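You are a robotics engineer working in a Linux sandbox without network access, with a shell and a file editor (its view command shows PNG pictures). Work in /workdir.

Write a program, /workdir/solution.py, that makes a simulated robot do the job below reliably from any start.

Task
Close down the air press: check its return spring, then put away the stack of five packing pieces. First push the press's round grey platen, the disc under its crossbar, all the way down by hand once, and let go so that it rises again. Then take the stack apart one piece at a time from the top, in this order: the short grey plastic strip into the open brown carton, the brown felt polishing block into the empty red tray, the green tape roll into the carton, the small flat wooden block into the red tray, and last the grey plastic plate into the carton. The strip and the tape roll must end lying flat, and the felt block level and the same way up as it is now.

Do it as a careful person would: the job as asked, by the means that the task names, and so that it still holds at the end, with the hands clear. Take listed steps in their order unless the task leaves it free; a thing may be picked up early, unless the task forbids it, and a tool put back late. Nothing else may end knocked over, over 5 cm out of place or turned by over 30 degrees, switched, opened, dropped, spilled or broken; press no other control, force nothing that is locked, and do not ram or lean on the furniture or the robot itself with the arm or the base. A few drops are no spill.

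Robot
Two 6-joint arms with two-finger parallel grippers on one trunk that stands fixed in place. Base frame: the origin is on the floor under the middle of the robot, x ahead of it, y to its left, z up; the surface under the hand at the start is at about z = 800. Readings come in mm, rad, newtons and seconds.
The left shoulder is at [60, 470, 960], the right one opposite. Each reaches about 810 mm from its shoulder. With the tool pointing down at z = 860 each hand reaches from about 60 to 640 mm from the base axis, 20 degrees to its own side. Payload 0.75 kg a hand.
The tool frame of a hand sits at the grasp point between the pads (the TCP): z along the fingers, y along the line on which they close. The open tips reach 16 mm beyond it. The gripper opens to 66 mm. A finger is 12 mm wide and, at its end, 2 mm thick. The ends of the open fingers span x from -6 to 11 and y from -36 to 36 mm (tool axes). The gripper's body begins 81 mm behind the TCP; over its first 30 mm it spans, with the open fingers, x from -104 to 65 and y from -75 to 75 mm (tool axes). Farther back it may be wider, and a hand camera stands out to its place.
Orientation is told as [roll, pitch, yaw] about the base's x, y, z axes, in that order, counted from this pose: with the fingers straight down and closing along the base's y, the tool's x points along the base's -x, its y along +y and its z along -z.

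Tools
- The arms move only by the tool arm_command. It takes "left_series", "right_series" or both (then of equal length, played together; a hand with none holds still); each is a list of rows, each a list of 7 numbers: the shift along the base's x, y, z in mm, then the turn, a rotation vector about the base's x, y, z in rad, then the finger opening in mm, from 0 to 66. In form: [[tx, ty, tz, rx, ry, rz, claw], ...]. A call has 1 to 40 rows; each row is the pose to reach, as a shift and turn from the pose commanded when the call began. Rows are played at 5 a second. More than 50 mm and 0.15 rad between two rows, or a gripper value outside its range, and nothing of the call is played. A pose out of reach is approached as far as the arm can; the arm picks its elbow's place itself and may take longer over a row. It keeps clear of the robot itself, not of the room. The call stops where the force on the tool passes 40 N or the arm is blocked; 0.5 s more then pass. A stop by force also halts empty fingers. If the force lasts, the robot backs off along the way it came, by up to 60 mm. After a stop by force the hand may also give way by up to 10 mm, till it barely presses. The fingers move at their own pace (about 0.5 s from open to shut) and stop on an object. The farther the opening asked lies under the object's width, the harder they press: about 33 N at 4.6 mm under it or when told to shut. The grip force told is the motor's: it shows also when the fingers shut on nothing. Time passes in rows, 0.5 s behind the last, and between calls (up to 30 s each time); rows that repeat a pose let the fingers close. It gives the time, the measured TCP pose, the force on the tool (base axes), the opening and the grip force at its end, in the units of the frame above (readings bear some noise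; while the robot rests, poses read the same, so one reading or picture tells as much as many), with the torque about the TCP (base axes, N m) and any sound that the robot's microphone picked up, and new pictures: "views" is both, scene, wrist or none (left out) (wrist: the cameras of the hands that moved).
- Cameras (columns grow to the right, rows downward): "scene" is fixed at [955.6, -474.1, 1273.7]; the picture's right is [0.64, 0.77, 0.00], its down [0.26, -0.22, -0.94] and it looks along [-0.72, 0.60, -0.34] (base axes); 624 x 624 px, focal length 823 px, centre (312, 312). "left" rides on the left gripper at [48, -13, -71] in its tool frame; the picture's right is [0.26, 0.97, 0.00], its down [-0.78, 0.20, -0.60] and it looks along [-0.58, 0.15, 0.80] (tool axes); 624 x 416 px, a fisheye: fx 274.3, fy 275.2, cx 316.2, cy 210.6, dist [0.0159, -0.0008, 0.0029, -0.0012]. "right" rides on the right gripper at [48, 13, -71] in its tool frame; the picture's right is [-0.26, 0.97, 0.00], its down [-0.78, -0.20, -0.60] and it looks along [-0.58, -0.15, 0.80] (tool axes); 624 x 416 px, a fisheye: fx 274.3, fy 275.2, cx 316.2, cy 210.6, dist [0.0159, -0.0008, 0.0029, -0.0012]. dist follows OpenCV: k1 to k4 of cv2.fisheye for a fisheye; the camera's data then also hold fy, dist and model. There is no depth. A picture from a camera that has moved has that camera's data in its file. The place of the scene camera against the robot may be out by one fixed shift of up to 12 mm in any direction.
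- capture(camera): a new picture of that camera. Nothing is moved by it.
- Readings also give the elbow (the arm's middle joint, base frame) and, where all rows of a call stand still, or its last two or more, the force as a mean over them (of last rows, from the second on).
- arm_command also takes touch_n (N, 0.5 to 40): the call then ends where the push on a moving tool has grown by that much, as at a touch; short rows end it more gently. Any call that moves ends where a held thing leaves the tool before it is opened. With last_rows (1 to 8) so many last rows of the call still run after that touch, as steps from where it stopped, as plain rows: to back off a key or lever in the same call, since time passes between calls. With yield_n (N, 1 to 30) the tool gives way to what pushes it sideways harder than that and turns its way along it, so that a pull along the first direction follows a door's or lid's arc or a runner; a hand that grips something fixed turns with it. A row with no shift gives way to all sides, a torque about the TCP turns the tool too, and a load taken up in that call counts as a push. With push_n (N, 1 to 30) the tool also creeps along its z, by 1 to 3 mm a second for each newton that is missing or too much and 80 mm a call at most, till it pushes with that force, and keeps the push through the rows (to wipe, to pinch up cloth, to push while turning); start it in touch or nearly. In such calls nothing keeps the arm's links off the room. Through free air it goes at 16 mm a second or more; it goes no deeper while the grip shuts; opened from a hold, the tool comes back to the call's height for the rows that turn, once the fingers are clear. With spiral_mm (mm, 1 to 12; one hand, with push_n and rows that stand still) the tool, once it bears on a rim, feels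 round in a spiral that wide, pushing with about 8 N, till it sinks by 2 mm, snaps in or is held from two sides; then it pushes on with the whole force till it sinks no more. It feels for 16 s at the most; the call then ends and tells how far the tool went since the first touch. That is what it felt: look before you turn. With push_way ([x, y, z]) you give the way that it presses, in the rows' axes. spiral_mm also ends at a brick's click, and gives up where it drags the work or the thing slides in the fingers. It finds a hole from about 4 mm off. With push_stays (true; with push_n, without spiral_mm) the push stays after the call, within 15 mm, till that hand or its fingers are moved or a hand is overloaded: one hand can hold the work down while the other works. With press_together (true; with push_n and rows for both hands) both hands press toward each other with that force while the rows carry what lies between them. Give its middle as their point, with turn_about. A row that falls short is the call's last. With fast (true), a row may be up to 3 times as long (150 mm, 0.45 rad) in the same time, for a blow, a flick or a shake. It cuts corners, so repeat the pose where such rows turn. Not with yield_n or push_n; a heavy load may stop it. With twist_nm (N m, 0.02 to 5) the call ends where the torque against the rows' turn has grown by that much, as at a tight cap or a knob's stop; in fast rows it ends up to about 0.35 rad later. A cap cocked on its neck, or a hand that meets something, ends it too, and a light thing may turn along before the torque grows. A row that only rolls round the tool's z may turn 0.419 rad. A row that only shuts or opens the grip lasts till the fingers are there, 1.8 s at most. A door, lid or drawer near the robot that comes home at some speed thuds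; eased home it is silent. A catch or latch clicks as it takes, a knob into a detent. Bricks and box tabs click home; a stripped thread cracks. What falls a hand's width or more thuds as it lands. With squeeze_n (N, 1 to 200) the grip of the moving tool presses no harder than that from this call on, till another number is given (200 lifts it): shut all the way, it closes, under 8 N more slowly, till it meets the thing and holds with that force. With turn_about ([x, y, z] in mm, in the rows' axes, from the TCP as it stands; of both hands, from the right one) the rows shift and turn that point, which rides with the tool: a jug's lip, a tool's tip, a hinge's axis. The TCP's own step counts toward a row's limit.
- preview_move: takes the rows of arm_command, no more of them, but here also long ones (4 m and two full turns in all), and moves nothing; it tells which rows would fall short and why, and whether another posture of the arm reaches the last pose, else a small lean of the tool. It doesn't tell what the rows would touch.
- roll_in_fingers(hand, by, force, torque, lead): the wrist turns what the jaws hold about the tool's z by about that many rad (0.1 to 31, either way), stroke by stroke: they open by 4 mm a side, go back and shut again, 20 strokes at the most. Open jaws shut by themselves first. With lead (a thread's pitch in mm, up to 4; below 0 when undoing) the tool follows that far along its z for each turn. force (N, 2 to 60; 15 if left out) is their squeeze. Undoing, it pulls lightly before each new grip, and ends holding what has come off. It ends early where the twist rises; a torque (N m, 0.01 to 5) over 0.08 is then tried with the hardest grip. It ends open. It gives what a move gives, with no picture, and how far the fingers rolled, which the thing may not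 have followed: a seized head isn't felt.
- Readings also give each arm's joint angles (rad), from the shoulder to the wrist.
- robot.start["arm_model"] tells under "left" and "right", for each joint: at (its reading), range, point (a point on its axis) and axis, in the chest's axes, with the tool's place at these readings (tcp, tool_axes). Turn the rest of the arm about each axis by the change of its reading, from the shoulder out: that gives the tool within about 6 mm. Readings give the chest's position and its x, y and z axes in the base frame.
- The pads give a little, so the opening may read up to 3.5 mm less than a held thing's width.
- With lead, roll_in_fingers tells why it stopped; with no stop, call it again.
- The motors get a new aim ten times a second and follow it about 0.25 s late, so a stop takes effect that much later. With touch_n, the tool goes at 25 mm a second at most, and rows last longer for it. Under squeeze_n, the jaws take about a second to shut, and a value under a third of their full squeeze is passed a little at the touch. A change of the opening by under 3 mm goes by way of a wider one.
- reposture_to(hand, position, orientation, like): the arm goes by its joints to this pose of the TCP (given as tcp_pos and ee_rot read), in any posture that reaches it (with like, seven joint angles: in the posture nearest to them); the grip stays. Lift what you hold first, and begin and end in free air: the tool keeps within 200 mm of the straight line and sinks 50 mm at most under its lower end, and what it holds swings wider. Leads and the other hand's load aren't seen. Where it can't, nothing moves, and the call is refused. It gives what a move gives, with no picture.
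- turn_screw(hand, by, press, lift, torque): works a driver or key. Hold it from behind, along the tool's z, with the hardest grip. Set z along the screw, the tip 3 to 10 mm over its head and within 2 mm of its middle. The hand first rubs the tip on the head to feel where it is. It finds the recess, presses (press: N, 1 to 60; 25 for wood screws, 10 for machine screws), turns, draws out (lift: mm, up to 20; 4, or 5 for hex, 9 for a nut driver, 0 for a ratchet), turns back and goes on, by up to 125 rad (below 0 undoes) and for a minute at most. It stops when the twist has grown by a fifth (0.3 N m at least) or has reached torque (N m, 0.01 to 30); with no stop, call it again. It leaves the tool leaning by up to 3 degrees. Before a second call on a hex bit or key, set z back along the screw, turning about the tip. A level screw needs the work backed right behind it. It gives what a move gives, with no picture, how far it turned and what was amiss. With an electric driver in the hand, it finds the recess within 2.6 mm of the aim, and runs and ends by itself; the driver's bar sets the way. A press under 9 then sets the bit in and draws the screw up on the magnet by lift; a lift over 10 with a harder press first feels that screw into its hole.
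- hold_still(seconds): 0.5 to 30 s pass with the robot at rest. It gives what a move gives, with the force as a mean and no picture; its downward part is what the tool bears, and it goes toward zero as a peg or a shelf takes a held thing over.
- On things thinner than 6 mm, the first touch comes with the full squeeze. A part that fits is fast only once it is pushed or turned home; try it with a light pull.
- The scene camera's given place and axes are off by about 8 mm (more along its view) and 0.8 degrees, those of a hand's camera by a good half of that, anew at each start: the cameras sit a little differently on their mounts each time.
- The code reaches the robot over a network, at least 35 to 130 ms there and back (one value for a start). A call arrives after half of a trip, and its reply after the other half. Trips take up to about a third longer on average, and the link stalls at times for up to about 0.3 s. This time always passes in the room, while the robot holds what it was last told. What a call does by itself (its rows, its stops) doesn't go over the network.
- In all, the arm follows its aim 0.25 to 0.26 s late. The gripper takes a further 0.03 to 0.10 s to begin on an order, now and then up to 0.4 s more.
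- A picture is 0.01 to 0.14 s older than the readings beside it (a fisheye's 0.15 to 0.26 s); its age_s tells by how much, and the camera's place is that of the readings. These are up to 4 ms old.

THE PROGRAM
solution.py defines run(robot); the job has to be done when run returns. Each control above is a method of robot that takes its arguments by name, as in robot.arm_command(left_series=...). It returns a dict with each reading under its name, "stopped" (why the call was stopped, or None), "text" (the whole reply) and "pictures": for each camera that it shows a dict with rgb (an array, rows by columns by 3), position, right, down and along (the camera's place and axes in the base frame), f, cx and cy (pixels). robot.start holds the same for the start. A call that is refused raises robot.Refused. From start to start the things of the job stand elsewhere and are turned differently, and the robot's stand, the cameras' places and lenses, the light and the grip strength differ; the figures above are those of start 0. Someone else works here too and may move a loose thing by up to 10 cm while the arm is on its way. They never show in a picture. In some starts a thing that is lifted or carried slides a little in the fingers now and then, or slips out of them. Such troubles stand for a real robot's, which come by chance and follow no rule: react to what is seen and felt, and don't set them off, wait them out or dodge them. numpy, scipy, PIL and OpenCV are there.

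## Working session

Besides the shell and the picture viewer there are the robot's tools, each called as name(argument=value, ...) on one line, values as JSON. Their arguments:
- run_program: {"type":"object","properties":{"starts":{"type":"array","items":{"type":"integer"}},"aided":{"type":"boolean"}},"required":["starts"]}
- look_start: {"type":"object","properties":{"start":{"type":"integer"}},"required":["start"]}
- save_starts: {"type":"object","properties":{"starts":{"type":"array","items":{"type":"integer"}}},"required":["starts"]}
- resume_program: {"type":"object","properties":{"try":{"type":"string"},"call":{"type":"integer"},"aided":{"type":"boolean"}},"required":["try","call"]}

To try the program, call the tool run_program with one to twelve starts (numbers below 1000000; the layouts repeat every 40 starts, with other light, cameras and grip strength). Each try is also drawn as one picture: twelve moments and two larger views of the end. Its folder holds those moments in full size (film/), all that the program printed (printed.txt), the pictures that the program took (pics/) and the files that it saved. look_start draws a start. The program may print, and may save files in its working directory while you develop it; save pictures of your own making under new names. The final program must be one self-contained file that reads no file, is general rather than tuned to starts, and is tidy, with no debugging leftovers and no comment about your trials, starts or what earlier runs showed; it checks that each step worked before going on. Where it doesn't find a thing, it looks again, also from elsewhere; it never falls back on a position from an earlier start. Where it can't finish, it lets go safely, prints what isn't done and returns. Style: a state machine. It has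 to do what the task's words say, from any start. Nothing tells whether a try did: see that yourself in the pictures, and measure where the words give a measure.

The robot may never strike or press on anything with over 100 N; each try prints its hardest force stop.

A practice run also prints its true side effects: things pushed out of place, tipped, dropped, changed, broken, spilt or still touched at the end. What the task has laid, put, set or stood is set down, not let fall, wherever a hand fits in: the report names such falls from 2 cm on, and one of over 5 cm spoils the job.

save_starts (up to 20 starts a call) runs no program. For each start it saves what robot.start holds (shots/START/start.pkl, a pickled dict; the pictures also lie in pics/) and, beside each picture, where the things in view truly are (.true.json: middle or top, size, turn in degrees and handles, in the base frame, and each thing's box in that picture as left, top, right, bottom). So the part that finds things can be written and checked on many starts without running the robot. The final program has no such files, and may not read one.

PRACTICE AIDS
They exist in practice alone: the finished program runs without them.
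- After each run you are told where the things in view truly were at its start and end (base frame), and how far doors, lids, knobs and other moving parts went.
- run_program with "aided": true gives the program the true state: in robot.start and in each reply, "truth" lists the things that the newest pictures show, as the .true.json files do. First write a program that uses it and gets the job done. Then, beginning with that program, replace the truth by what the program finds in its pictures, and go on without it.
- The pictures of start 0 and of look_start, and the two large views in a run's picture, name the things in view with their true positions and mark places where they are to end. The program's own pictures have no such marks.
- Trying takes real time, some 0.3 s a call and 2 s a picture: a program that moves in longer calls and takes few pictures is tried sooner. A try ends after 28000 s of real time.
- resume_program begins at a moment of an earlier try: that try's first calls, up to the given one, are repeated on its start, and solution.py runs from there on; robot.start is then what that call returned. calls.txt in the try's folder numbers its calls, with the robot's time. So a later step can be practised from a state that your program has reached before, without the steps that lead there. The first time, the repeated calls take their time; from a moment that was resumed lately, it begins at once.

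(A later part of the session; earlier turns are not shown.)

```bash
cd /workdir && wc -l src/*.py && cat src/a_geometry.py src/b_arm.py
```

```text
  274 src/a_geometry.py
  218 src/b_arm.py
  459 src/c_vision.py
  347 src/d_plan.py
  300 src/e_job.py
   57 src/z_debug.py
 1655 total
"""Close down the air press: push its platen down once, then put away the stack.

Lengths are in mm and angles in rad; a pose is a 4 x 4 matrix. One Kalman filter, fed with the
outlines that the hand cameras see, learns where the things are and how far each hand is off its
readings. The state machine at the end of the file (Job) acts on that estimate.
"""
import itertools
import re
from contextlib import suppress
from functools import cache, partial, reduce

import cv2
import numpy as np
from numpy.linalg import inv, norm
from scipy.spatial import ConvexHull
from scipy.spatial.transform import Rotation

BENCH = 800.0       # height of the work surface
WIDE_OPEN = 66.0    # largest finger opening
TIP = np.array([4.3, 0.0, 16.3])    # middle of the fingertips, tool frame
WALL = 2.5          # thickness of the containers' walls and floors
BAR_ANGLE = 0.681   # direction of the press's crossbar
PLATEN_RADIUS, PLATEN_TOP, PLATEN_STROKE = 32.5, 148.0, 70.0
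HOSES = {"blue": [(-110, -20, 124), (-108, -100, 124), (-112, -125, 50)],       # in the press's frame
         "red": [(-14, 40, 278), (-20, 100, 262), (-21, 135, 230), (-21, 143, 60)]}
POLE = np.array([-161.0, -291.0, 0.0])     # an upright beside the press, in its frame
X, Y, Z = np.eye(3)
RANDOM = np.random.default_rng(0)


# ------------------------------------------------------------------ rigid motions

def frame(position=(0, 0, 0), rotation=np.eye(3)):
    """Pose, or array of poses, from positions and rotation matrices."""
    position = np.asarray(position, float)
    pose = np.zeros(np.broadcast_shapes(position.shape[:-1], rotation.shape[:-2]) + (4, 4))
    pose[..., :3, :3], pose[..., :3, 3], pose[..., 3, 3] = rotation, position, 1
    return pose


def turn(vector):
    """Rotation matrices of rotation vectors."""
    vector = np.array(vector, float)
    return Rotation.from_rotvec(vector.reshape(-1, 3)).as_matrix().reshape(vector.shape + (3,))


def about(axis, angle):
    return turn(np.multiply.outer(angle, axis))


def place(pose, points):
    """Points of a pose's own frame in the outer frame."""
    if np.ndim(points) == 1:
        return pose[..., :3, :3] @ points + pose[..., :3, 3]
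    return points @ pose[..., :3, :3].swapaxes(-1, -2) + pose[..., None, :3, 3]


def shifted(pose, shift):
    return frame(pose[..., :3, 3] + shift, pose[..., :3, :3])


def nudged(pose, twist):
    """The pose shifted by twist[:3] and turned about its own origin by twist[3:]."""
    return frame(pose[..., :3, 3] + twist[..., :3], turn(twist[..., 3:]) @ pose[..., :3, :3])


def twist_between(start, end):
    change = end[..., :3, :3] @ start[..., :3, :3].swapaxes(-1, -2)
    vector = Rotation.from_matrix(change.reshape(-1, 3, 3)).as_rotvec().reshape(change.shape[:-1])
    return np.concatenate([end[..., :3, 3] - start[..., :3, 3], vector], -1)


def heading(pose):
    return np.arctan2(pose[1, 0], pose[0, 0])


def unit(vector):
    return vector / (norm(vector, axis=-1, keepdims=True) + 1e-12)


def ramp(value, zero_at, one_at):
    return np.clip((value - zero_at) / (one_at - zero_at), 0, 1)


def grid(*axes):
    """Every combination of the given values, as one array per axis."""
    return [values.ravel() for values in np.meshgrid(*axes, indexing="ij")]


def circle(count):
    return np.arange(count) * 2 * np.pi / count


def evolve(guesses, score, mutate, scales, keep, brood):
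    """Random search that breeds from the best guesses at shrinking scales; gives the winner."""
    for scale in scales:
        best = guesses[np.argsort(-score(guesses, scale))[:keep]]
        guesses = np.concatenate([best, mutate(np.repeat(best, brood, 0), scale)])
    return guesses[np.argmax(score(guesses, scales[-1]))]


# ------------------------------------------------------------------ shapes

class Solid:
    """A convex body: its face planes and points spread along its edges."""

    def __init__(self, corners, colour=None, step=4.0, creased=False, skip=lambda point: False):
        self.corners, self.colour = np.array(corners, float), colour
        hull = ConvexHull(self.corners)
        self.planes = np.unique(hull.equations.round(6), axis=0)
        samples = []
        for face, neighbours in enumerate(hull.neighbors):
            for corner, other in enumerate(neighbours):
                first, second = hull.equations[[face, other], :3]
                if other < face or first @ second > 0.9999:
                    continue
                start, end = self.corners[np.delete(hull.simplices[face], corner)]
                count = max(1, round(norm(end - start) / step))
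                span = unit(np.cross(first, second)) * norm(end - start) / count
                samples += [(start + (end - start) * (i + 0.5) / count, span, first, second)
                            for i in range(count)]
        samples = [sample for sample in samples if not skip(sample[0])]
        self.points, self.spans, self.first, self.second = np.array(samples).swapaxes(0, 1)
        self.creases = creased & ((self.first * self.second).sum(1) < 0.5)

    def distance(self, points):
        """A lower bound of the distance of points from the body, negative inside."""
        return reduce(np.maximum, (points @ plane[:3] + plane[3] for plane in self.planes))

    def entry(self, eye, rays):
        """After how many times its length each ray from the eye enters the body (inf: never)."""
        slope = rays @ self.planes[:, :3].T
        crossing = -(eye @ self.planes[:, :3].T + self.planes[:, 3]) / np.where(slope == 0, 1e-12, slope)
        enter = np.where(slope < 0, crossing, 0).max(-1)
        return np.where(enter < np.where(slope >= 0, crossing, np.inf).min(-1), enter, np.inf)


def cuboid(xs, ys, zs):
    return np.array(list(itertools.product(xs, ys, zs)), float)


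def slab(length, width, *heights):
    return cuboid((-length / 2, length / 2), (-width / 2, width / 2), heights)


def drum(diameter, *heights, sides=36):
    angle, height = grid(circle(sides), heights)
    return np.c_[diameter / 2 * np.cos(angle), diameter / 2 * np.sin(angle), height]


def hose(radius, *course):
    """Corners of the straight pieces that stand for a hose."""
    knot = slab(2 * radius, 2 * radius, -radius, radius)
    return [np.vstack([knot + start, knot + end]) for start, end in itertools.pairwise(course)]


def finger(side, opening, back):
    """Corners of a finger from its tip to the tool's z = back; it tapers evenly."""
    length = TIP[2] - back
    root = cuboid((-0.8 - 0.353 * length, 9.4 + 0.201 * length), (0.088 * length, 0.455 * length), [back])
    corners = np.vstack([cuboid((-0.8, 9.4), (0, 0.4), [TIP[2]]), root])
    return (corners + Y * opening / 2) * (1, side, 1)


@cache
def hand_solids(arm_side, opening):
    """The two fingers, their carriages, the rail, the motor, the two cameras, the wrist and the crank."""
    parts = [finger(side, opening, -56) for side in (-1, 1)]
    parts += [(cuboid((-20, 16), (4, 27), (-80, -56)) + Y * opening / 2) * (1, side, 1) for side in (-1, 1)]
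    parts += [np.vstack([cuboid((-24, 16), (-75, 75), (-99, -81)), cuboid((-12, 5), (-72, 72), [-73]),
                         cuboid([19], (-45, 45), (-99, -73))]),
              cuboid((-36, 12), (-20, 20), (-165, -99)),
              slab(15, 17, -7.5, 7.5) @ about(Y, 0.63) + (53.5, -14.5 * arm_side, -78.5),
              np.vstack([cuboid((-22, 55), (-22, 22), (-12, 12)) @ about(Y, -0.44) + (-87, 0, -115),
                         cuboid([-51], (-16, 16), [-100])]),
              cuboid((-30, 30), (-30, 30), (-220, -140)),
              cuboid((0, 28), (-50, 50), (-99, -90))]
    return [Solid(corners, step=100) for corners in parts]


class Thing:
    """Something to be found: the solids that show in pictures, and those that are in the way."""

    def __init__(self, name, looks, body=None, masks=(), plainness=0.55):
        self.name, self.looks, self.body = name, looks, looks if body is None else body
        self.masks = masks      # solids of its own that can hide its outline
        self.plainness = plainness      # share of its outline that a search must find
        self.colour = looks[0].colour
        self.corners = np.vstack([solid.corners for solid in looks])
        self.size = np.ptp(self.corners, axis=0)
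        self.grips = [(side * axis, np.zeros(3), width) for axis, width in zip((X, Y, Z), self.size)
                      for side in (-1, 1) if width < WIDE_OPEN - 5]     # closing axis, middle, width
        self.rests = about(X, [0.0])    # the ways in which it can lie
        self.may_lean = False   # whether it may end up on top of others, not quite level
        self.pose = None        # in the base frame, or in the tool frame of the holder
        self.holder = None
        self.slots = None       # its place in the filter's state

    def top(self):
        return place(self.pose, self.corners)[:, 2].max()

    def bottom(self):
        return place(self.pose, self.corners)[:, 2].min()

    def holds(self, other):
        """Whether the middle of another thing lies inside this one's box."""
        return (abs(place(inv(self.pose), other.pose[:3, 3])) < self.size / 2).all()


def make_block(name, length, width, height, colour, may_lean=False):
    block = Thing(name, [Solid(slab(length, width, -height / 2, height / 2), colour)])
    block.may_lean = may_lean
    return block


def make_felt_block():
    sole = Solid(slab(60, 40, -16, -10), "pale")
    back = Solid(np.vstack([slab(59, 39, -10, 12.5), slab(57, 37, 15), slab(52, 32, 16)]), "brown")
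    block = Thing("felt block", [back, sole], [Solid(slab(60, 40, -16, 16), "brown")], [sole, back])
    block.rests = np.concatenate([about(X, circle(4)), about(Y, circle(4)[1::2])])
    return block


def make_tape_roll():
    roll = Thing("tape roll", [Solid(drum(62, -9.5, 9.5), "green")],
                 [Solid(drum(62.5, -9.5, 9.5, sides=18), "green")])
    roll.grips = [(side * axis, 25 * spoke, width) for spoke in drum(2, 0, sides=24)
                  for axis, width in ((spoke, 12), (Z, 19)) for side in (-1, 1)]
    return roll


def make_stack(pieces):
    """The pieces, top one first, as one thing, and the height of each one's middle in it."""
    thickness = np.array([piece.size[2] for piece in pieces])
    heights = thickness.sum() / 2 - np.cumsum(thickness) + thickness / 2
    looks = [Solid(solid.corners + height * Z, solid.colour, 8)
             for piece, height in zip(pieces, heights) for solid in piece.looks]
    looks.sort(key=lambda solid: solid.colour in ("grey", "pale"))      # a telling colour first
    return Thing("stack", looks, masks=looks), heights


def make_container(name, length, width, height, colour):
    half = height / 2
    shell = np.vstack([slab(length - 1.8, width - 1.8, -half), slab(length - 0.5, width - 0.5, half)])
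    walls = [slab(WALL, width, -half, half) + side * X * (length - WALL) / 2 for side in (-1, 1)]
    walls += [slab(length, WALL, -half, half) + side * Y * (width - WALL) / 2 for side in (-1, 1)]
    floor = Solid(slab(length, width, -half, WALL - half), colour, step=200)
    shell = Solid(shell, colour, 5, skip=lambda point: point[2] < 0 and abs(point[:2]).min() < 44)  # labels
    return Thing(name, [shell], [Solid(corners, colour, 6) for corners in walls] + [floor], plainness=0.75)


def make_fingers(opening):
    return Thing("fingers", [Solid(finger(side, opening, -32), "dark", 2, skip=lambda point: point[2] < -31)
                             for side in (-1, 1)])


def make_platen():
    return Thing("platen", [Solid(drum(2 * PLATEN_RADIUS, PLATEN_TOP - 14, PLATEN_TOP), None, creased=True)])


def make_press():
    """The press, about the point of the bench under its ram; its x points away from the operator."""
    bar = Solid(slab(227, 19, 152, 170.5) @ about(Z, BAR_ANGLE).T, None, 6)
    cylinder = Solid(drum(23, 170, 280, sides=16), None, 6)
    pipe = Solid(drum(9.3, 5, 130, sides=12) + (-110.8, 16.4, 0), None, 8)
    parts = [slab(28, 28, 0, 152) + side * np.array([81, 65, 0]) for side in (-1, 1)]
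    parts += [slab(14, 14, 170, 178) + (-81, -65, 0), drum(26, 170, 297, sides=6)]
    parts += [np.vstack([drum(11, 0, 132, sides=8), drum(7, 135.5, sides=8)]) + (-111, 16, 0)]
    parts += hose(5, (-111, 16, 124), *HOSES["blue"]) + hose(5, (0, 0, 278), *HOSES["red"])
    parts += [cuboid((-35, 90), (-160, 45), (0, 60)), cuboid((-165, -35), (-210, 31), (0, 55)),
              cuboid((-146, -15), (225, 450), (0, 48)), cuboid((-142, -15), (-310, -220), (0, 90)),
              cuboid((-30, 70), (-195, -72), (0, 72)), cuboid((-28, 60), (-320, -197), (0, 105)),
              slab(28, 28, 0, 700) + POLE, slab(48, 38, 250, 700) + (-203, -302, 0)]
    return Thing("press", [bar, cylinder, pipe], [bar] + [Solid(corners, step=8) for corners in parts], [bar], 0.68)


# ------------------------------------------------------------------ arms

class Setback(Exception):
    """A step did not work out."""


class Blocked(Setback):
    """A move was stopped before its end."""

    def row(self):
        return int(next(iter(re.findall(r"row (\d+)", str(self))), 0))


class Arm:
    """One arm: its kinematics, its learnt errors and moves that make up for joint friction."""

    JOINTS = [0, 1, 3, 4, 5, 6]     # the readings that belong to real joints
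    SAG = np.array([0, 14, 8, 0, 0, 0]) * 1e-3          # mean lag of a joint behind its aim
    STICTION = np.array([2, 17, 9, 3, 3, 1]) * 1e-3     # added lag against the way it moves
    STIFFNESS = np.array([100, 180, 215, 45, 60, 18]) * 1e3     # N mm per rad
    AT_EASE = 35.0      # so far short of full reach, the arm moves freely
    OFFSET, PLAY, BASE, HAND, MOUNT = (slice(i, i + 6) for i in range(0, 30, 6))
    ERROR_SIGMA = np.array([0.02, 0.02, 0.02, 0.04, 0.04, 0.04,
                            0.0012, 0.0015, 0.0015, 0.003, 0.003, 0.003,
                            6, 6, 6, 0.007, 0.007, 0.007,
                            1, 1, 1, 0.008, 0.008, 0.008,
                            4, 4, 4, 0.009, 0.009, 0.009])

    def __init__(self, robot, name):
        self.robot, self.name = robot, name
        model = robot.start["arm_model"][name]
        points = np.array(model["point"])[self.JOINTS]
        self.limits = np.array(model["range"])[self.JOINTS]
        self.shoulder = points[1] + robot.start["chest position"]
        self.side = np.sign(self.shoulder[1])
        self.signs = np.where([1, 0, 0, 1, 0, 1], np.sign(model["axis"][0][2]), 1)
        self.upper, self.fore = norm(points[2] - points[1]), norm(points[4] - points[2])
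        self.span, self.hand = self.upper + self.fore - 1, norm(model["tcp"] - points[4])
        self.crook = np.arccos(unit(points[4] - points[2]) @ unit(points[2] - points[1]))
        self.crook = model["at"][3] - self.crook    # elbow reading at which the arm is straight
        self.errors, self.slots = np.zeros(30), None
        self.read(robot.start)
        self.stiction, self.load, self.leanings = self.STICTION, np.zeros(3), 0
        self.aim, self.claw = self.joints - self.lag(self.joints, 0), WIDE_OPEN
        self.calibrated = False
        picture = robot.start["pictures"][name]
        axes = Rotation.from_matrix(np.c_[picture["right"], picture["down"], picture["along"]])
        self.mount = inv(self.forward(self.joints)) @ frame(picture["position"], axes.as_matrix())
        self.lens = Lens(picture)
        self.last_look = self.joints

    def read(self, reply):
        self.joints = np.array(reply[self.name + "_joint angles"])[self.JOINTS]
        self.opening = reply[self.name + "_grip_width"]
        self.force = np.array(reply[self.name + "_ft_force"])
        self.heard = reply.get("heard", "")

    def solids(self, opening):
        return hand_solids(self.side, round(opening))

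    def forward(self, joints):
        """Tool pose of an ideal arm at these joint angles."""
        waist, shoulder, elbow, swivel, pitch, roll = np.moveaxis(joints * self.signs, -1, 0)
        upper = about(Z, waist) @ about(Y, shoulder + self.crook)
        fore = about(Z, waist) @ about(Y, shoulder + elbow)
        tool = fore @ about(Z, swivel) @ about(Y, pitch) @ about(Z, roll)
        return frame(self.shoulder + (self.upper * upper + self.fore * fore + self.hand * tool) @ Z, tool)

    def reach(self, joints):
        """From the shoulder to the wrist."""
        return place(self.forward(joints), -self.hand * Z) - self.shoulder

    def base(self, errors):
        return nudged(frame(self.shoulder), errors[..., self.BASE]) @ frame(-self.shoulder)

    def tool(self, joints=None, errors=None):
        """Where the tool truly is at these readings, as far as the arm's errors are known."""
        joints = self.joints if joints is None else joints
        errors = self.errors if errors is None else errors
        ideal = self.forward(joints + errors[..., self.OFFSET] + errors[..., self.PLAY])
        return self.base(errors) @ ideal @ nudged(frame(), errors[..., self.HAND])

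    def solve(self, pose, reserve=6):
        """Readings that bring the tool to a pose, or a reserve short of full reach; and the reach to spare."""
        ideal = inv(self.base(self.errors)) @ pose @ inv(nudged(frame(), self.errors[self.HAND]))
        x, y, z = np.moveaxis(place(ideal, -self.hand * Z) - self.shoulder, -1, 0)
        spare = self.span - np.sqrt(x * x + y * y + z * z)
        stretch = self.span - np.clip(spare, reserve, 500)
        bend = np.arccos((stretch ** 2 - self.upper ** 2 - self.fore ** 2) / (2 * self.upper * self.fore))
        lean = np.arctan2(np.hypot(x, y), z) - np.arctan2(np.sin(bend), self.upper / self.fore + np.cos(bend))
        waist = np.arctan2(y, x)
        wrist = (about(Z, waist) @ about(Y, lean + bend)).swapaxes(-1, -2) @ ideal[..., :3, :3]
        joints = np.stack([waist, lean - self.crook, bend + self.crook,
                           np.arctan2(wrist[..., 1, 2], wrist[..., 0, 2]),
                           np.arccos(np.clip(wrist[..., 2, 2], -1, 1)),
                           np.arctan2(wrist[..., 2, 1], -wrist[..., 2, 0])], -1)
        joints = joints * self.signs - self.errors[self.OFFSET] - self.errors[self.PLAY]
        room = np.minimum(joints - self.limits[:, 0], self.limits[:, 1] - joints).min(-1)
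        room = np.minimum(room, joints[..., 4] - 0.2)
        return joints, np.minimum(spare, 300 * (room - 0.04))

    def play(self, aims, claw=None, rest=1, **options):
        """Send joint aims as rows of arm_command."""
        claw = self.claw if claw is None else float(np.clip(claw, 0, WIDE_OPEN))
        steps = [self.aim]
        for aim in aims:
            gap = twist_between(self.forward(steps[-1]), self.forward(aim))
            count = int(max(norm(gap[:3]) / 45, norm(gap[3:]) / 0.14)) + 1
            steps += list(np.linspace(steps[-1], aim, count + 1)[1:])
        claws = list(np.linspace(self.claw, claw, len(steps))[1:]) + [claw] * rest
        steps = steps[1:] + steps[-1:] * rest
        for first in range(0, len(steps), 40):
            part = slice(first, first + 40)
            rows = np.c_[twist_between(self.forward(self.aim), self.forward(np.array(steps[part]))), claws[part]]
            reply = self.robot.arm_command(**{self.name + "_series": rows.tolist()}, **options)
            self.read(reply)
            self.aim, self.claw = steps[part][-1], claws[part][-1]
            if reply["stopped"]:
                self.aim, self.load, self.leanings = self.joints, np.zeros(3), 5
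                raise Blocked(reply["stopped"])
            if "out of reach" in reply["text"]:
                self.aim = self.joints
                raise Blocked("the hand falls short of its aim")
        return reply

    def raise_elbow(self):
        """An elbow that has sunk through the straight position comes back as the straight arm sinks."""
        if self.joints[2] < self.crook:
            path = np.tile(self.joints, (3, 1))
            path[:, 1] -= 0.25, 0.15, 0.4
            path[:, 2] = self.crook, self.crook, self.crook + 0.5
            self.aim = self.joints - self.lag(self.joints, 0)
            self.play(path)

    def lag(self, joints, way):
        """How far the joints rest off their aims after moving a given way (-1 to 1 for each)."""
        load = np.ones(6)
        load[1] = norm(self.reach(joints)[:2]) / 500
        return load * self.SAG - way * (0.4 + 0.6 * load) * self.stiction

    def follow(self, path, claw=None, retries=4):
        """Move along a path of readings, each aim led by the lag; the miss teaches the friction."""
        start, middle = self.joints, self.lag(self.joints, 0)
        way = way_before = np.clip((start - self.aim - middle) / (self.lag(start, 1) - middle), -1, 1)
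        self.aim, self.leanings = start - self.lag(start, way), 0
        aims, anchor = [], start
        for joints in path:
            moving = abs(joints - anchor) > 0.0015
            way, anchor = np.where(moving, np.sign(joints - anchor), way), np.where(moving, joints, anchor)
            if not aims:
                aims.append(0.3 * self.aim + 0.7 * (start - self.lag(start, way)))
            aims.append(joints - self.lag(joints, way))
        try:
            self.play(aims, claw)
        except Blocked:     # near full reach, friction alone can trip the force stop
            if not retries or self.joints[2] - self.crook > 0.9:
                raise
            return self.follow(path[np.argmin(norm(path - self.joints, axis=1)):], claw, retries - 1)
        miss = self.joints - path[-1]
        overshoot = np.clip(miss * (way - way_before) / 2, -self.STICTION, self.STICTION)
        self.stiction = np.clip(self.stiction - 0.15 * overshoot, 0.3 * self.STICTION, 2 * self.STICTION)
        self.aim = self.aim + 0.6 * (abs(self.joints - start) > 0.003) * miss

    def strain(self, joints, point, force):
        """How far a force on a point of the tool holds the joints off their aims."""
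        work = place(self.forward(joints + 1e-5 * np.eye(7, 6, -1)), point) @ force
        return (work[1:] - work[0]) / 1e-5 / self.STIFFNESS

    def lean(self, path, point, loads, sinks):
        """Move along a path of readings while a point of the tool bears the given forces."""
        def aim(joints, way, load, drag):
            return (joints - self.lag(joints, way * (1, 0, 0, 1, 1, 1)) - self.strain(joints, point, load)
                    - self.strain(joints, -self.hand * Z, drag))

        self.leanings += 1      # the force read tells the aim: well along the arm, and on average in height
        felt = aim(self.joints, np.zeros(6), self.load, self.force - self.load)
        stray, along = self.reach(felt) - self.reach(self.aim), unit(self.reach(self.aim))
        stray = along * (along @ stray) + Z * stray[2] / min(self.leanings, 5)
        self.aim = self.solve(shifted(self.tool(self.aim), stray), reserve=0)[0]
        ways = (np.diff([self.joints, *path], axis=0) / 0.002).clip(-1, 1)
        drag = (4 if sinks else -8) * Z     # the friction of shoulder and elbow, as a force on the wrist
        self.play([aim(*row, drag) for row in zip(path, ways, loads)])
        self.load = loads[-1]

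    def path_to(self, pose, step, joints=None):
        """Readings that take the tool along a straight line while the wrist joints turn evenly."""
        joints = self.joints if joints is None else joints
        start, end = self.tool(joints), self.solve(pose)[0]
        count = int(max(norm(pose[:3, 3] - start[:3, 3]), 250 * abs(end - joints).max()) / step) + 1
        share = np.linspace(0, 1, count + 1)[1:, None]
        share = (share + 0.5 - 0.5 * np.cos(np.pi * share)) / 2
        turning = self.tool(joints + share * (end - joints))
        reserve = np.interp(share[:, 0], (0, 1), self.span - norm(self.reach(np.array([joints, end])), axis=1))
        path = self.solve(frame(start[:3, 3] + share * (pose - start)[:3, 3], turning[:, :3, :3]),
                          np.minimum(reserve, self.AT_EASE))[0]
        path = np.unwrap(np.vstack([joints, path]), axis=0)[1:]
        return np.clip(path, self.limits[:, 0] + 0.03, self.limits[:, 1] - 0.03)

    def move(self, pose, step=25.0, within=None):
        """Go to a pose at about `step` mm a row; with `within`, correct till it is that near."""
        self.follow(self.path_to(pose, step))
        for _ in range(5 if within else 0):
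            if norm(place(self.tool(), TIP) - place(pose, TIP)) < within:
                break
            self.follow(self.path_to(pose, step))

    def grip(self, opening, rows=1):
        try:
            self.play([self.aim] * rows, opening, rest=2)
        except Blocked:     # the hand bears on something: ease it first
            self.move(shifted(self.tool(), 2 * Z))
            self.play([self.aim] * rows, opening, rest=2)

    def photograph(self):
        reply = self.play([self.aim], views="wrist")
        return View(self, reply["pictures"][self.name]["rgb"])
```

```bash
cd /workdir && cat src/d_plan.py
```

```text
# ------------------------------------------------------------------ planning

DOWN = np.diag([-1.0, 1.0, -1.0])   # the tool pointing down, its camera looking ahead
ROOMY = 30.0                        # gaps wider than this are all alike
SAFE = 14.0                         # the gap to keep on the way
CEILING = BENCH + 330               # what hangs over the bench isn't known, so no way leads higher


def pointing(yaw, tilt, bearing):
    """Tool rotation: turned by yaw about the vertical, then its tips swung out toward a bearing."""
    return about(Z, bearing) @ about(Y, -tilt) @ about(Z, yaw - bearing) @ DOWN


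def least(*values):
    """A smooth minimum, so that the second worst of several margins counts as well."""
    return -1.5 * np.logaddexp.reduce(-np.array(np.broadcast_arrays(*values)) / 1.5)


def clearance(solids, poses, obstacles, level=BENCH):
    """For each pose of the moving solids: the least gap to all that stands higher than a level."""
    shape, poses = poses.shape[:-2], poses.reshape(-1, 4, 4)
    corners = place(poses, np.vstack([solid.corners for solid in solids]))
    low, high = corners.min((0, 1)) - ROOMY, corners.max((0, 1)) + ROOMY
    height = corners[..., 2].min(1) - level
    gap, edges = np.where(height < -1, height, ROOMY), [np.zeros((1, 3))]
    for thing in obstacles:
        for solid in thing.body:
            extent = place(thing.pose, solid.corners)
            if (extent.max(0) > low).all() and (extent.min(0) < high).all() and extent[:, 2].max() > level + 2:
                gap = np.minimum(gap, solid.distance(place(inv(thing.pose), corners)).min(1))
                points = place(thing.pose, solid.points)
                edges.append(points[((points > low) & (points < high)).all(1)])
    for part in np.array_split(np.arange(len(poses)), len(poses) // 100 + 1):
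        points = place(inv(poses[part]), np.vstack(edges))
        gap[part] = np.min([gap[part]] + [solid.distance(points).min(1) for solid in solids], axis=0)
    return gap.reshape(shape)


def plan_route(arm, goal, solids, obstacles):
    """Joint path to a pose: up, across and down, as low and as straight as clears the obstacles."""
    ends = np.array([arm.tool(), goal])
    at_ends = np.minimum(SAFE, clearance(solids, ends, obstacles) - 1)
    lowest, routes = ends[:, 2, 3].max(), []
    heights = np.arange(lowest, max(lowest, CEILING) + 1, 15)
    for detour, height in itertools.product((0, 1), heights):
        raised = arm.tool(arm.solve(shifted(ends, np.outer(height - ends[:, 2, 3], Z)), Arm.AT_EASE)[0])
        rises, sinks = norm((raised - ends)[:, :3, 3], axis=1) > 3
        drawn_in = frame((250, 170 * arm.side, max(height, BENCH + 230)), DOWN)
        legs = [(raised[0], at_ends[0])] * int(rises) + [(drawn_in, SAFE)] * detour
        legs += [(raised[1], SAFE), (goal, at_ends[1])] if sinks else [(goal, SAFE)]
        path, shortfall = arm.joints[None], 0
        for pose, wanted in legs:
            leg = arm.path_to(pose, 22, path[-1])
            path = np.vstack([path, leg])
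            shortfall += max(wanted - clearance(solids, arm.tool(leg), obstacles).min(), 0)
        routes.append((shortfall + 0.02 * height + 2 * detour, path[1:]))
        if not shortfall:
            break
    return min(routes, key=lambda route: route[0])[1]


class Push:
    """A way to push the platen with one finger of the open hand, clear of the rest of the press.

    This near to full reach, the friction of a sinking arm reads as a force that, on top of the
    spring's, trips the force stop. So the push is made in strokes of the waist and the wrist, and
    the arm sinks between them, while the finger merely holds the platen. The numbers of a push are
    the finger's side and its spot on the platen (along and across the crossbar); at a stroke's end,
    the hand's swing about the line from the shoulder and its roll; how much more it is rolled at a
    stroke's start; and the elbow's bend at the end.
    """

    SPREAD = np.array([0, 3, 2, 0.15, 0.2, 0.2, 0.08])
    LEAST_BEND, LEAST_SWING, LEAST_RIM = 0.28, 0.4, 4.5
    TOUCH = PLATEN_TOP + 3.5    # height of the fingertip's middle when it meets the platen
    STROKE, ROWS = 28.0, 5      # the length of a stroke
    POLE_GAP = 46.0     # the arm's plane has to pass the pole's middle at this distance
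    LEAD = 0.12     # under the load, the shoulder's aim is so far ahead of it
    GIVE = 7.0      # by about so much the arm gives way under the spring in the last stroke
    FLEX = 0.16     # by so much the arm stretches per mm of a stroke, so that the elbow's friction helps
    PULL = 0.06     # slant of the load per mm by which the finger has strayed
    LIFT = 0.05     # and by so much the shoulder lifts the wrist, so that its friction helps too
    CHECKS = np.array([[-35, -15, 0, 28, 26, 52, 56, 61, 66, PLATEN_STROKE],    # depths on the way down,
                       [1, 1, 1, 0, 1, 1, 0.75, 0.5, 0.25, 0]])         # and the share of a stroke to go

    def __init__(self, arm, press, side, flank):
        self.arm, self.press = arm, press
        self.goal = PLATEN_STROKE + self.GIVE   # the depth that the last stroke aims at
        self.boost = 0.0    # force that the spring has been found to need beyond the usual
        guesses = grid([side], [0], [23 * flank], np.arange(-1.6, 1.6, 0.15), circle(24) - np.pi, [0], [0.45, 0.7])
        self.refine(np.stack(guesses, 1), np.geomspace(1, 0.12, 18))

    def refine(self, guesses, scales):
        def mutate(numbers, scale):
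            return numbers + scale * self.SPREAD * RANDOM.normal(size=numbers.shape)

        self.numbers = evolve(guesses, lambda numbers, _: self.rate(numbers), mutate, scales, 12, 12)
        self.merit = self.rate(self.numbers[None])[0]

    def update(self):
        """Adapt the push to what has been seen."""
        self.refine(self.numbers[None], np.geomspace(0.4, 0.1, 12))

    def stand_off(self, distance):
        """A pose on the way in: along the fingers or, on the flank of the pole, from above."""
        pose = self.poses([-35], self.STROKE)[0]
        way = -pose[:3, 2] if self.numbers[2] > 0 else self.press.pose[:3, :3] @ (-0.6, 0.1, 1)
        return shifted(pose, distance * way)

    def poses(self, depths, to_go=0, numbers=None):
        """Tool poses at these depths (below 0: over the platen) with so much of a stroke to go."""
        numbers = self.numbers if numbers is None else numbers
        side, along, across, swing, roll, more_roll, bend = numbers.T[..., None]
        arm, (depths, to_go) = self.arm, np.broadcast_arrays(depths, to_go)
        lever = place(nudged(frame(), arm.errors[Arm.HAND]), self.fingertip(side)) + arm.hand * Z
        lever = lever @ turn(arm.errors[Arm.HAND][3:])

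        def triangle(depth, stretch):
            """Shoulder, wrist and fingertip; the wrist's height is middle + radius * cos(swing)."""
            spot = np.broadcast_arrays(along, across * (1 - (depth + 12).clip(max=0) / 60), self.TOUCH - depth)
            spot = place(self.press.pose, np.stack(spot, -1) @ about(Z, BAR_ANGLE).T)
            x, y, z = np.moveaxis(spot - place(arm.base(arm.errors), arm.shoulder), -1, 0)
            span, length = np.sqrt(x * x + y * y + z * z), norm(lever, axis=-1)
            slope = np.arccos(z / span)
            kink = np.arccos(np.clip((span ** 2 + length ** 2 - stretch ** 2) / (2 * span * length), -1, 0.999))
            return (frame(spot, about(Z, np.arctan2(y, x)) @ about(Y, slope)), kink,
                    z - length * np.cos(slope) * np.cos(kink), length * np.sin(slope) * np.sin(kink))

        stretch = (arm.upper + arm.fore) * np.cos(bend / 2)
        *_, middle, radius = triangle(depths + to_go, stretch)
        stretch = stretch - self.FLEX * to_go
        more_bend = 2 * np.arccos(stretch / (arm.upper + arm.fore)) - bend
        wrist = middle + radius * np.cos(swing) - arm.fore * more_bend - self.LIFT * to_go
        tip, kink, middle, radius = triangle(depths, stretch)
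        swing = np.sign(swing) * np.arccos(np.clip((wrist - middle) / radius, -1, 1))
        rotation = about(Z, swing) @ about(Y, kink) @ about(Z, roll + more_roll * to_go / self.STROKE)
        return tip @ frame(0 * Z, rotation @ turn(np.cross(unit(lever), Z))) @ frame(-self.fingertip(side))

    @staticmethod
    def fingertip(side, opening=WIDE_OPEN):
        return TIP + np.multiply.outer(side, Y * opening / 2)

    def rate(self, numbers):
        poses = self.poses(self.CHECKS[0], self.CHECKS[1] * self.STROKE, numbers)
        hand = self.arm.solids(WIDE_OPEN)
        fingers, body = (clearance(part, poses, [self.press], BENCH + 62).min(1) for part in (hand[:2], hand[2:]))
        shoulder = place(self.arm.base(self.arm.errors), self.arm.shoulder)
        beside = unit(np.cross(place(poses, -self.arm.hand * Z) - shoulder, Z))
        body = np.minimum(body, abs(beside @ (place(self.press.pose, POLE) - shoulder)).min(1) - self.POLE_GAP)
        rim = PLATEN_RADIUS - norm(numbers[:, 1:3] - (2, 0), axis=1)
        (joints, spare), slack = self.arm.solve(poses), numbers[:, 6] - self.LEAST_BEND
        musts = [spare.min(1), 300 * (self.arm.limits[1, 1] - self.LEAD - joints[:, -1, 1]), body + 1,
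                 rim - self.LEAST_RIM, 100 * slack, 30 * (abs(numbers[:, 3]) - self.LEAST_SWING)]
        shortfall = np.minimum(musts, 0).sum(0)
        sweep = norm(twist_between(poses[:, 2], poses[:, -1])[:, 3:], axis=1)
        return least(1.6 * fingers, body, 1.2 * rim, 2 + 20 * slack) + 2 * shortfall - 3 * sweep

    def appeal(self):
        """A straighter arm trips the force stop more often, and the pole's flank is harder to get to."""
        return self.merit + 15 * min(self.numbers[6], 0.5) - 2 * (self.numbers[2] < 0)

    def spot(self):
        """Where the finger is, in the press's frame."""
        return place(inv(self.press.pose) @ self.arm.tool(), self.fingertip(self.numbers[0], self.arm.opening))

    def depth(self):
        """How far the finger has the platen pushed in."""
        return self.TOUCH - self.spot()[2]

    def is_on_platen(self):
        return norm(self.spot()[:2]) < PLATEN_RADIUS + 3 and self.depth() < PLATEN_STROKE + 7

    def is_bearing(self):
        """Whether the finger is on the platen and bears a load."""
        reach = unit(self.arm.reach(self.arm.joints))
        return self.is_on_platen() and self.arm.force @ unit(Z - reach[2] * reach) > 12

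    def withdraw(self):
        """Let the platen up gently and lift the finger off it."""
        for _ in range(3):
            with suppress(Blocked):
                if self.depth() > 15:
                    self.glide(-5, self.STROKE)
                if self.depth() < 15:
                    return self.glide(-35, self.STROKE)
        raise Blocked("the finger does not come off the platen")

    def glide(self, depth, to_go):
        """Move to a pose of the push without pushing on; a platen that is in follows the finger."""
        now, options = self.depth(), np.arange(self.STROKE + 1)
        wound = options[np.argmin(norm(self.arm.solve(self.poses(now, options))[0] - self.arm.joints, axis=1))]
        rows = int(max(abs(depth - now), abs(to_go - wound)) / 7) + 1
        depths, to_go = np.linspace((now, wound), (depth, to_go), rows + 1)[1:].T
        forces = (depths > -0.1) * (9 + 0.13 * depths) * self.is_on_platen()
        self.bear(depths, to_go, forces, sinks=depth + to_go[-1] > now + wound - 10)

    def stroke(self):
        """Wind the arm up with the finger on the platen, then push on as far as one stroke goes."""
        start = np.clip(self.depth() + 2, 0, self.goal - self.STROKE)
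        end = start + self.STROKE
        self.glide(start, self.STROKE)
        depths = np.linspace(start, end, self.ROWS + 1)[1:]
        self.bear(depths, end - depths, 24 + self.boost + 0.09 * depths)
        self.boost = np.clip(self.boost + 0.3 * (min(end - 2, PLATEN_STROKE + 2) - self.depth()), -1, 4)

    def bear(self, depths, to_go, forces, sinks=False):
        """Move while pressing on the platen, at a slant that works a strayed finger back to its spot."""
        stray = (self.spot() - about(Z, BAR_ANGLE) @ self.numbers[1:4]) * (1, 1, 0)
        loads = np.outer(forces, Z + (self.PULL * stray).clip(-0.25, 0.25))
        poses = shifted(self.poses(depths, to_go), 0 if self.is_on_platen() else stray)
        path = self.arm.solve(poses, reserve=2)[0]
        self.arm.lean(path, self.fingertip(self.numbers[0]), loads, sinks)


def grasps(piece, width):
    """Tool poses, in the piece's frame, that take it from above where it has this width."""
    poses = [np.zeros((0, 4, 4))]
    pitch = np.linspace(-0.9, 0.9, 13)
    for axis, middle, span in piece.grips:
        down = -piece.pose[2, :3]
        if span == width and abs(axis @ down) < 0.7:
            down = unit(down - axis * (axis @ down))
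            thickness = np.ptp(piece.corners @ down)
            depth = np.minimum(thickness / 2 - min(0.2 * thickness, 4) - 5 * abs(np.sin(pitch)), 8)
            poses.append(frame(middle, np.c_[np.cross(axis, down), axis, down] @ about(Y, pitch))
                         @ frame(np.outer(depth / np.cos(pitch), Z) - TIP))
    return np.concatenate(poses)


class Transfer:
    """A way for one arm to take a piece and to lay it in a container, right way up.

    Its numbers are the index of the grasp, and the piece's x, y and yaw in the container.
    """

    SPREAD = np.array([0.7, 8, 8, 0.3])
    APPROACH_GAP, RELEASE_GAP = 16.0, 9.0     # by so much the fingers are wider than the piece

    def __init__(self, world, arm, width, piece, container, follower):
        self.world, self.arm, self.width = world, arm, width
        self.piece, self.container, self.follower = piece, container, follower
        self.opening = min(width + self.APPROACH_GAP, WIDE_OPEN)
        self.grasps, self.merit, self.origin = grasps(piece, width), -np.inf, piece.pose
        self.grasps = self.grasps[self.strain(piece.pose @ self.grasps) < 10] if len(self.grasps) else []
        if len(self.grasps):
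            poses = piece.pose @ self.grasps
            gaps = clearance(arm.solids(self.opening), poses, self.obstacles(), piece.bottom())
            self.costs = self.strain(poses) + np.maximum(5 - gaps, 0) + 2 * np.arccos(-poses[:, 2, 2].clip(-1, 1))
            self.choose_spot()

    def obstacles(self):
        return [thing for thing in self.world.standing() if thing is not self.piece]

    def contents(self):
        return [thing for thing in self.world.contents(self.container) if thing is not self.piece]

    def strain(self, poses):
        """What it costs to work at, and over, poses that are near the limits of the arm."""
        spare = np.minimum(*self.arm.solve(np.array([poses, shifted(poses, 55 * Z)]))[1])
        return 0.1 * np.maximum(40 - spare, 0) + np.maximum(12 - spare, 0)

    def choose_spot(self):
        """Search the whole container: its floor or, failing that, the top of what it holds."""
        for self.on_top in (False, True):
            limits = np.r_[len(self.grasps) / 2, self.container.size[:2] / 2 - 30, np.pi]
            guesses = RANDOM.uniform(-limits, limits, (1500, 4)) + (limits[0] - 0.5, 0, 0, 0)
            self.refine(guesses, np.geomspace(1, 0.1, 9), 30)
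            if self.gaps(self.numbers[None])[0].min() > 1 or not (self.contents() and self.piece.may_lean):
                break

    def update(self):
        """Adapt the spot to how the piece really sits in the hand, and to what has been seen."""
        self.grasps, self.costs = inv(self.piece.pose)[None], np.zeros(1)
        merit = self.merit
        self.refine(self.numbers[None], np.geomspace(0.4, 0.05, 6), 8)
        if self.merit < min(merit - 1, 1):
            self.choose_spot()

    def refine(self, guesses, scales, keep):
        def mutate(numbers, scale):
            return numbers + scale * self.SPREAD * RANDOM.normal(size=numbers.shape)

        self.numbers = evolve(guesses, lambda numbers, _: self.rate(numbers), mutate, scales, keep, 7)
        self.merit = self.rate(self.numbers[None])[0]

    def level(self):
        """The height at which the piece comes to rest."""
        return max([self.container.bottom() + 3] + [thing.top() for thing in self.contents() if self.on_top])

    def chosen(self, numbers):
        return np.rint(numbers[..., 0]).astype(int).clip(0, len(self.grasps) - 1)

    def spots(self, numbers):
        middles = place(self.container.pose, numbers[..., 1:] * (1, 1, 0))
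        middles[..., 2] = self.level() + self.piece.size[2] / 2
        return frame(middles, about(Z, numbers[..., 3] + heading(self.container.pose)))

    def wall_gap(self, spots):
        corners = place(inv(self.container.pose) @ spots, self.piece.corners)
        return (self.container.size / 2 - WALL - abs(corners))[..., :2].min((1, 2))

    def gaps(self, numbers):
        """The gaps around the piece and around the hand that lets go of it."""
        spots = self.spots(numbers)
        hand = self.arm.solids(min(self.width + self.RELEASE_GAP, WIDE_OPEN))
        return (np.minimum(self.wall_gap(spots), clearance(self.piece.body, spots, self.contents(), self.level())),
                clearance(hand, spots @ self.grasps[self.chosen(numbers)], self.obstacles(), self.level()))

    def rate(self, numbers):
        spots, chosen, contents = self.spots(numbers), self.chosen(numbers), self.contents()
        margin = ROOMY
        if self.on_top and contents:    # near the middle of what is to carry it
            middle = np.average([thing.pose[:2, 3] for thing in contents], 0, [thing.size.prod() for thing in contents])
            margin = 12 - 0.5 * norm(spots[:, :2, 3] - middle, axis=1)
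        elif self.follower and not contents:    # leave a corner free for the piece that follows
            radius, *corner = grid(np.arange(25, 50, 1.5), (-1, 1), (-1, 1), [0])
            centres = np.stack(corner, 1) * (self.container.size / 2 - 2.5 - radius[:, None])
            centres = place(inv(spots) @ self.container.pose, centres) * (1, 1, 0)
            margin = np.minimum(self.piece.body[0].distance(centres), radius).max(1)
            margin -= norm(self.follower.corners[:, :2], axis=1).max()
        return least(*self.gaps(numbers), margin, 10) - self.costs[chosen] - self.strain(spots @ self.grasps[chosen])

    def grasp_pose(self):
        return self.piece.pose @ self.grasps[self.chosen(self.numbers)]

    def release_pose(self):
        return self.spots(self.numbers) @ self.grasps[self.chosen(self.numbers)]

    def rim_pose(self):
        """Over the spot, with the piece's underside just below the container's rim."""
        return shifted(self.release_pose(), max(self.container.top() - 6 - self.level(), 7) * Z)

    def entry_pose(self):
        """As far beside the rim pose as gives the most room for passing the rim."""
        shifts = np.stack(grid(*[np.linspace(-10, 10, 9)] * 2, [0]), 1)
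        poses = shifted(self.rim_pose(), shifts)
        gaps = least(clearance(self.arm.solids(self.width), poses, self.obstacles()),
                     self.wall_gap(poses @ self.piece.pose), SAFE)
        return poses[np.argmax(gaps - 0.2 * norm(shifts, axis=1))]

    def hover_pose(self):
        return shifted(self.entry_pose(), (SAFE + 9) * Z)

    def is_gripped(self):
        return -5 < self.arm.opening - self.width < 7
```

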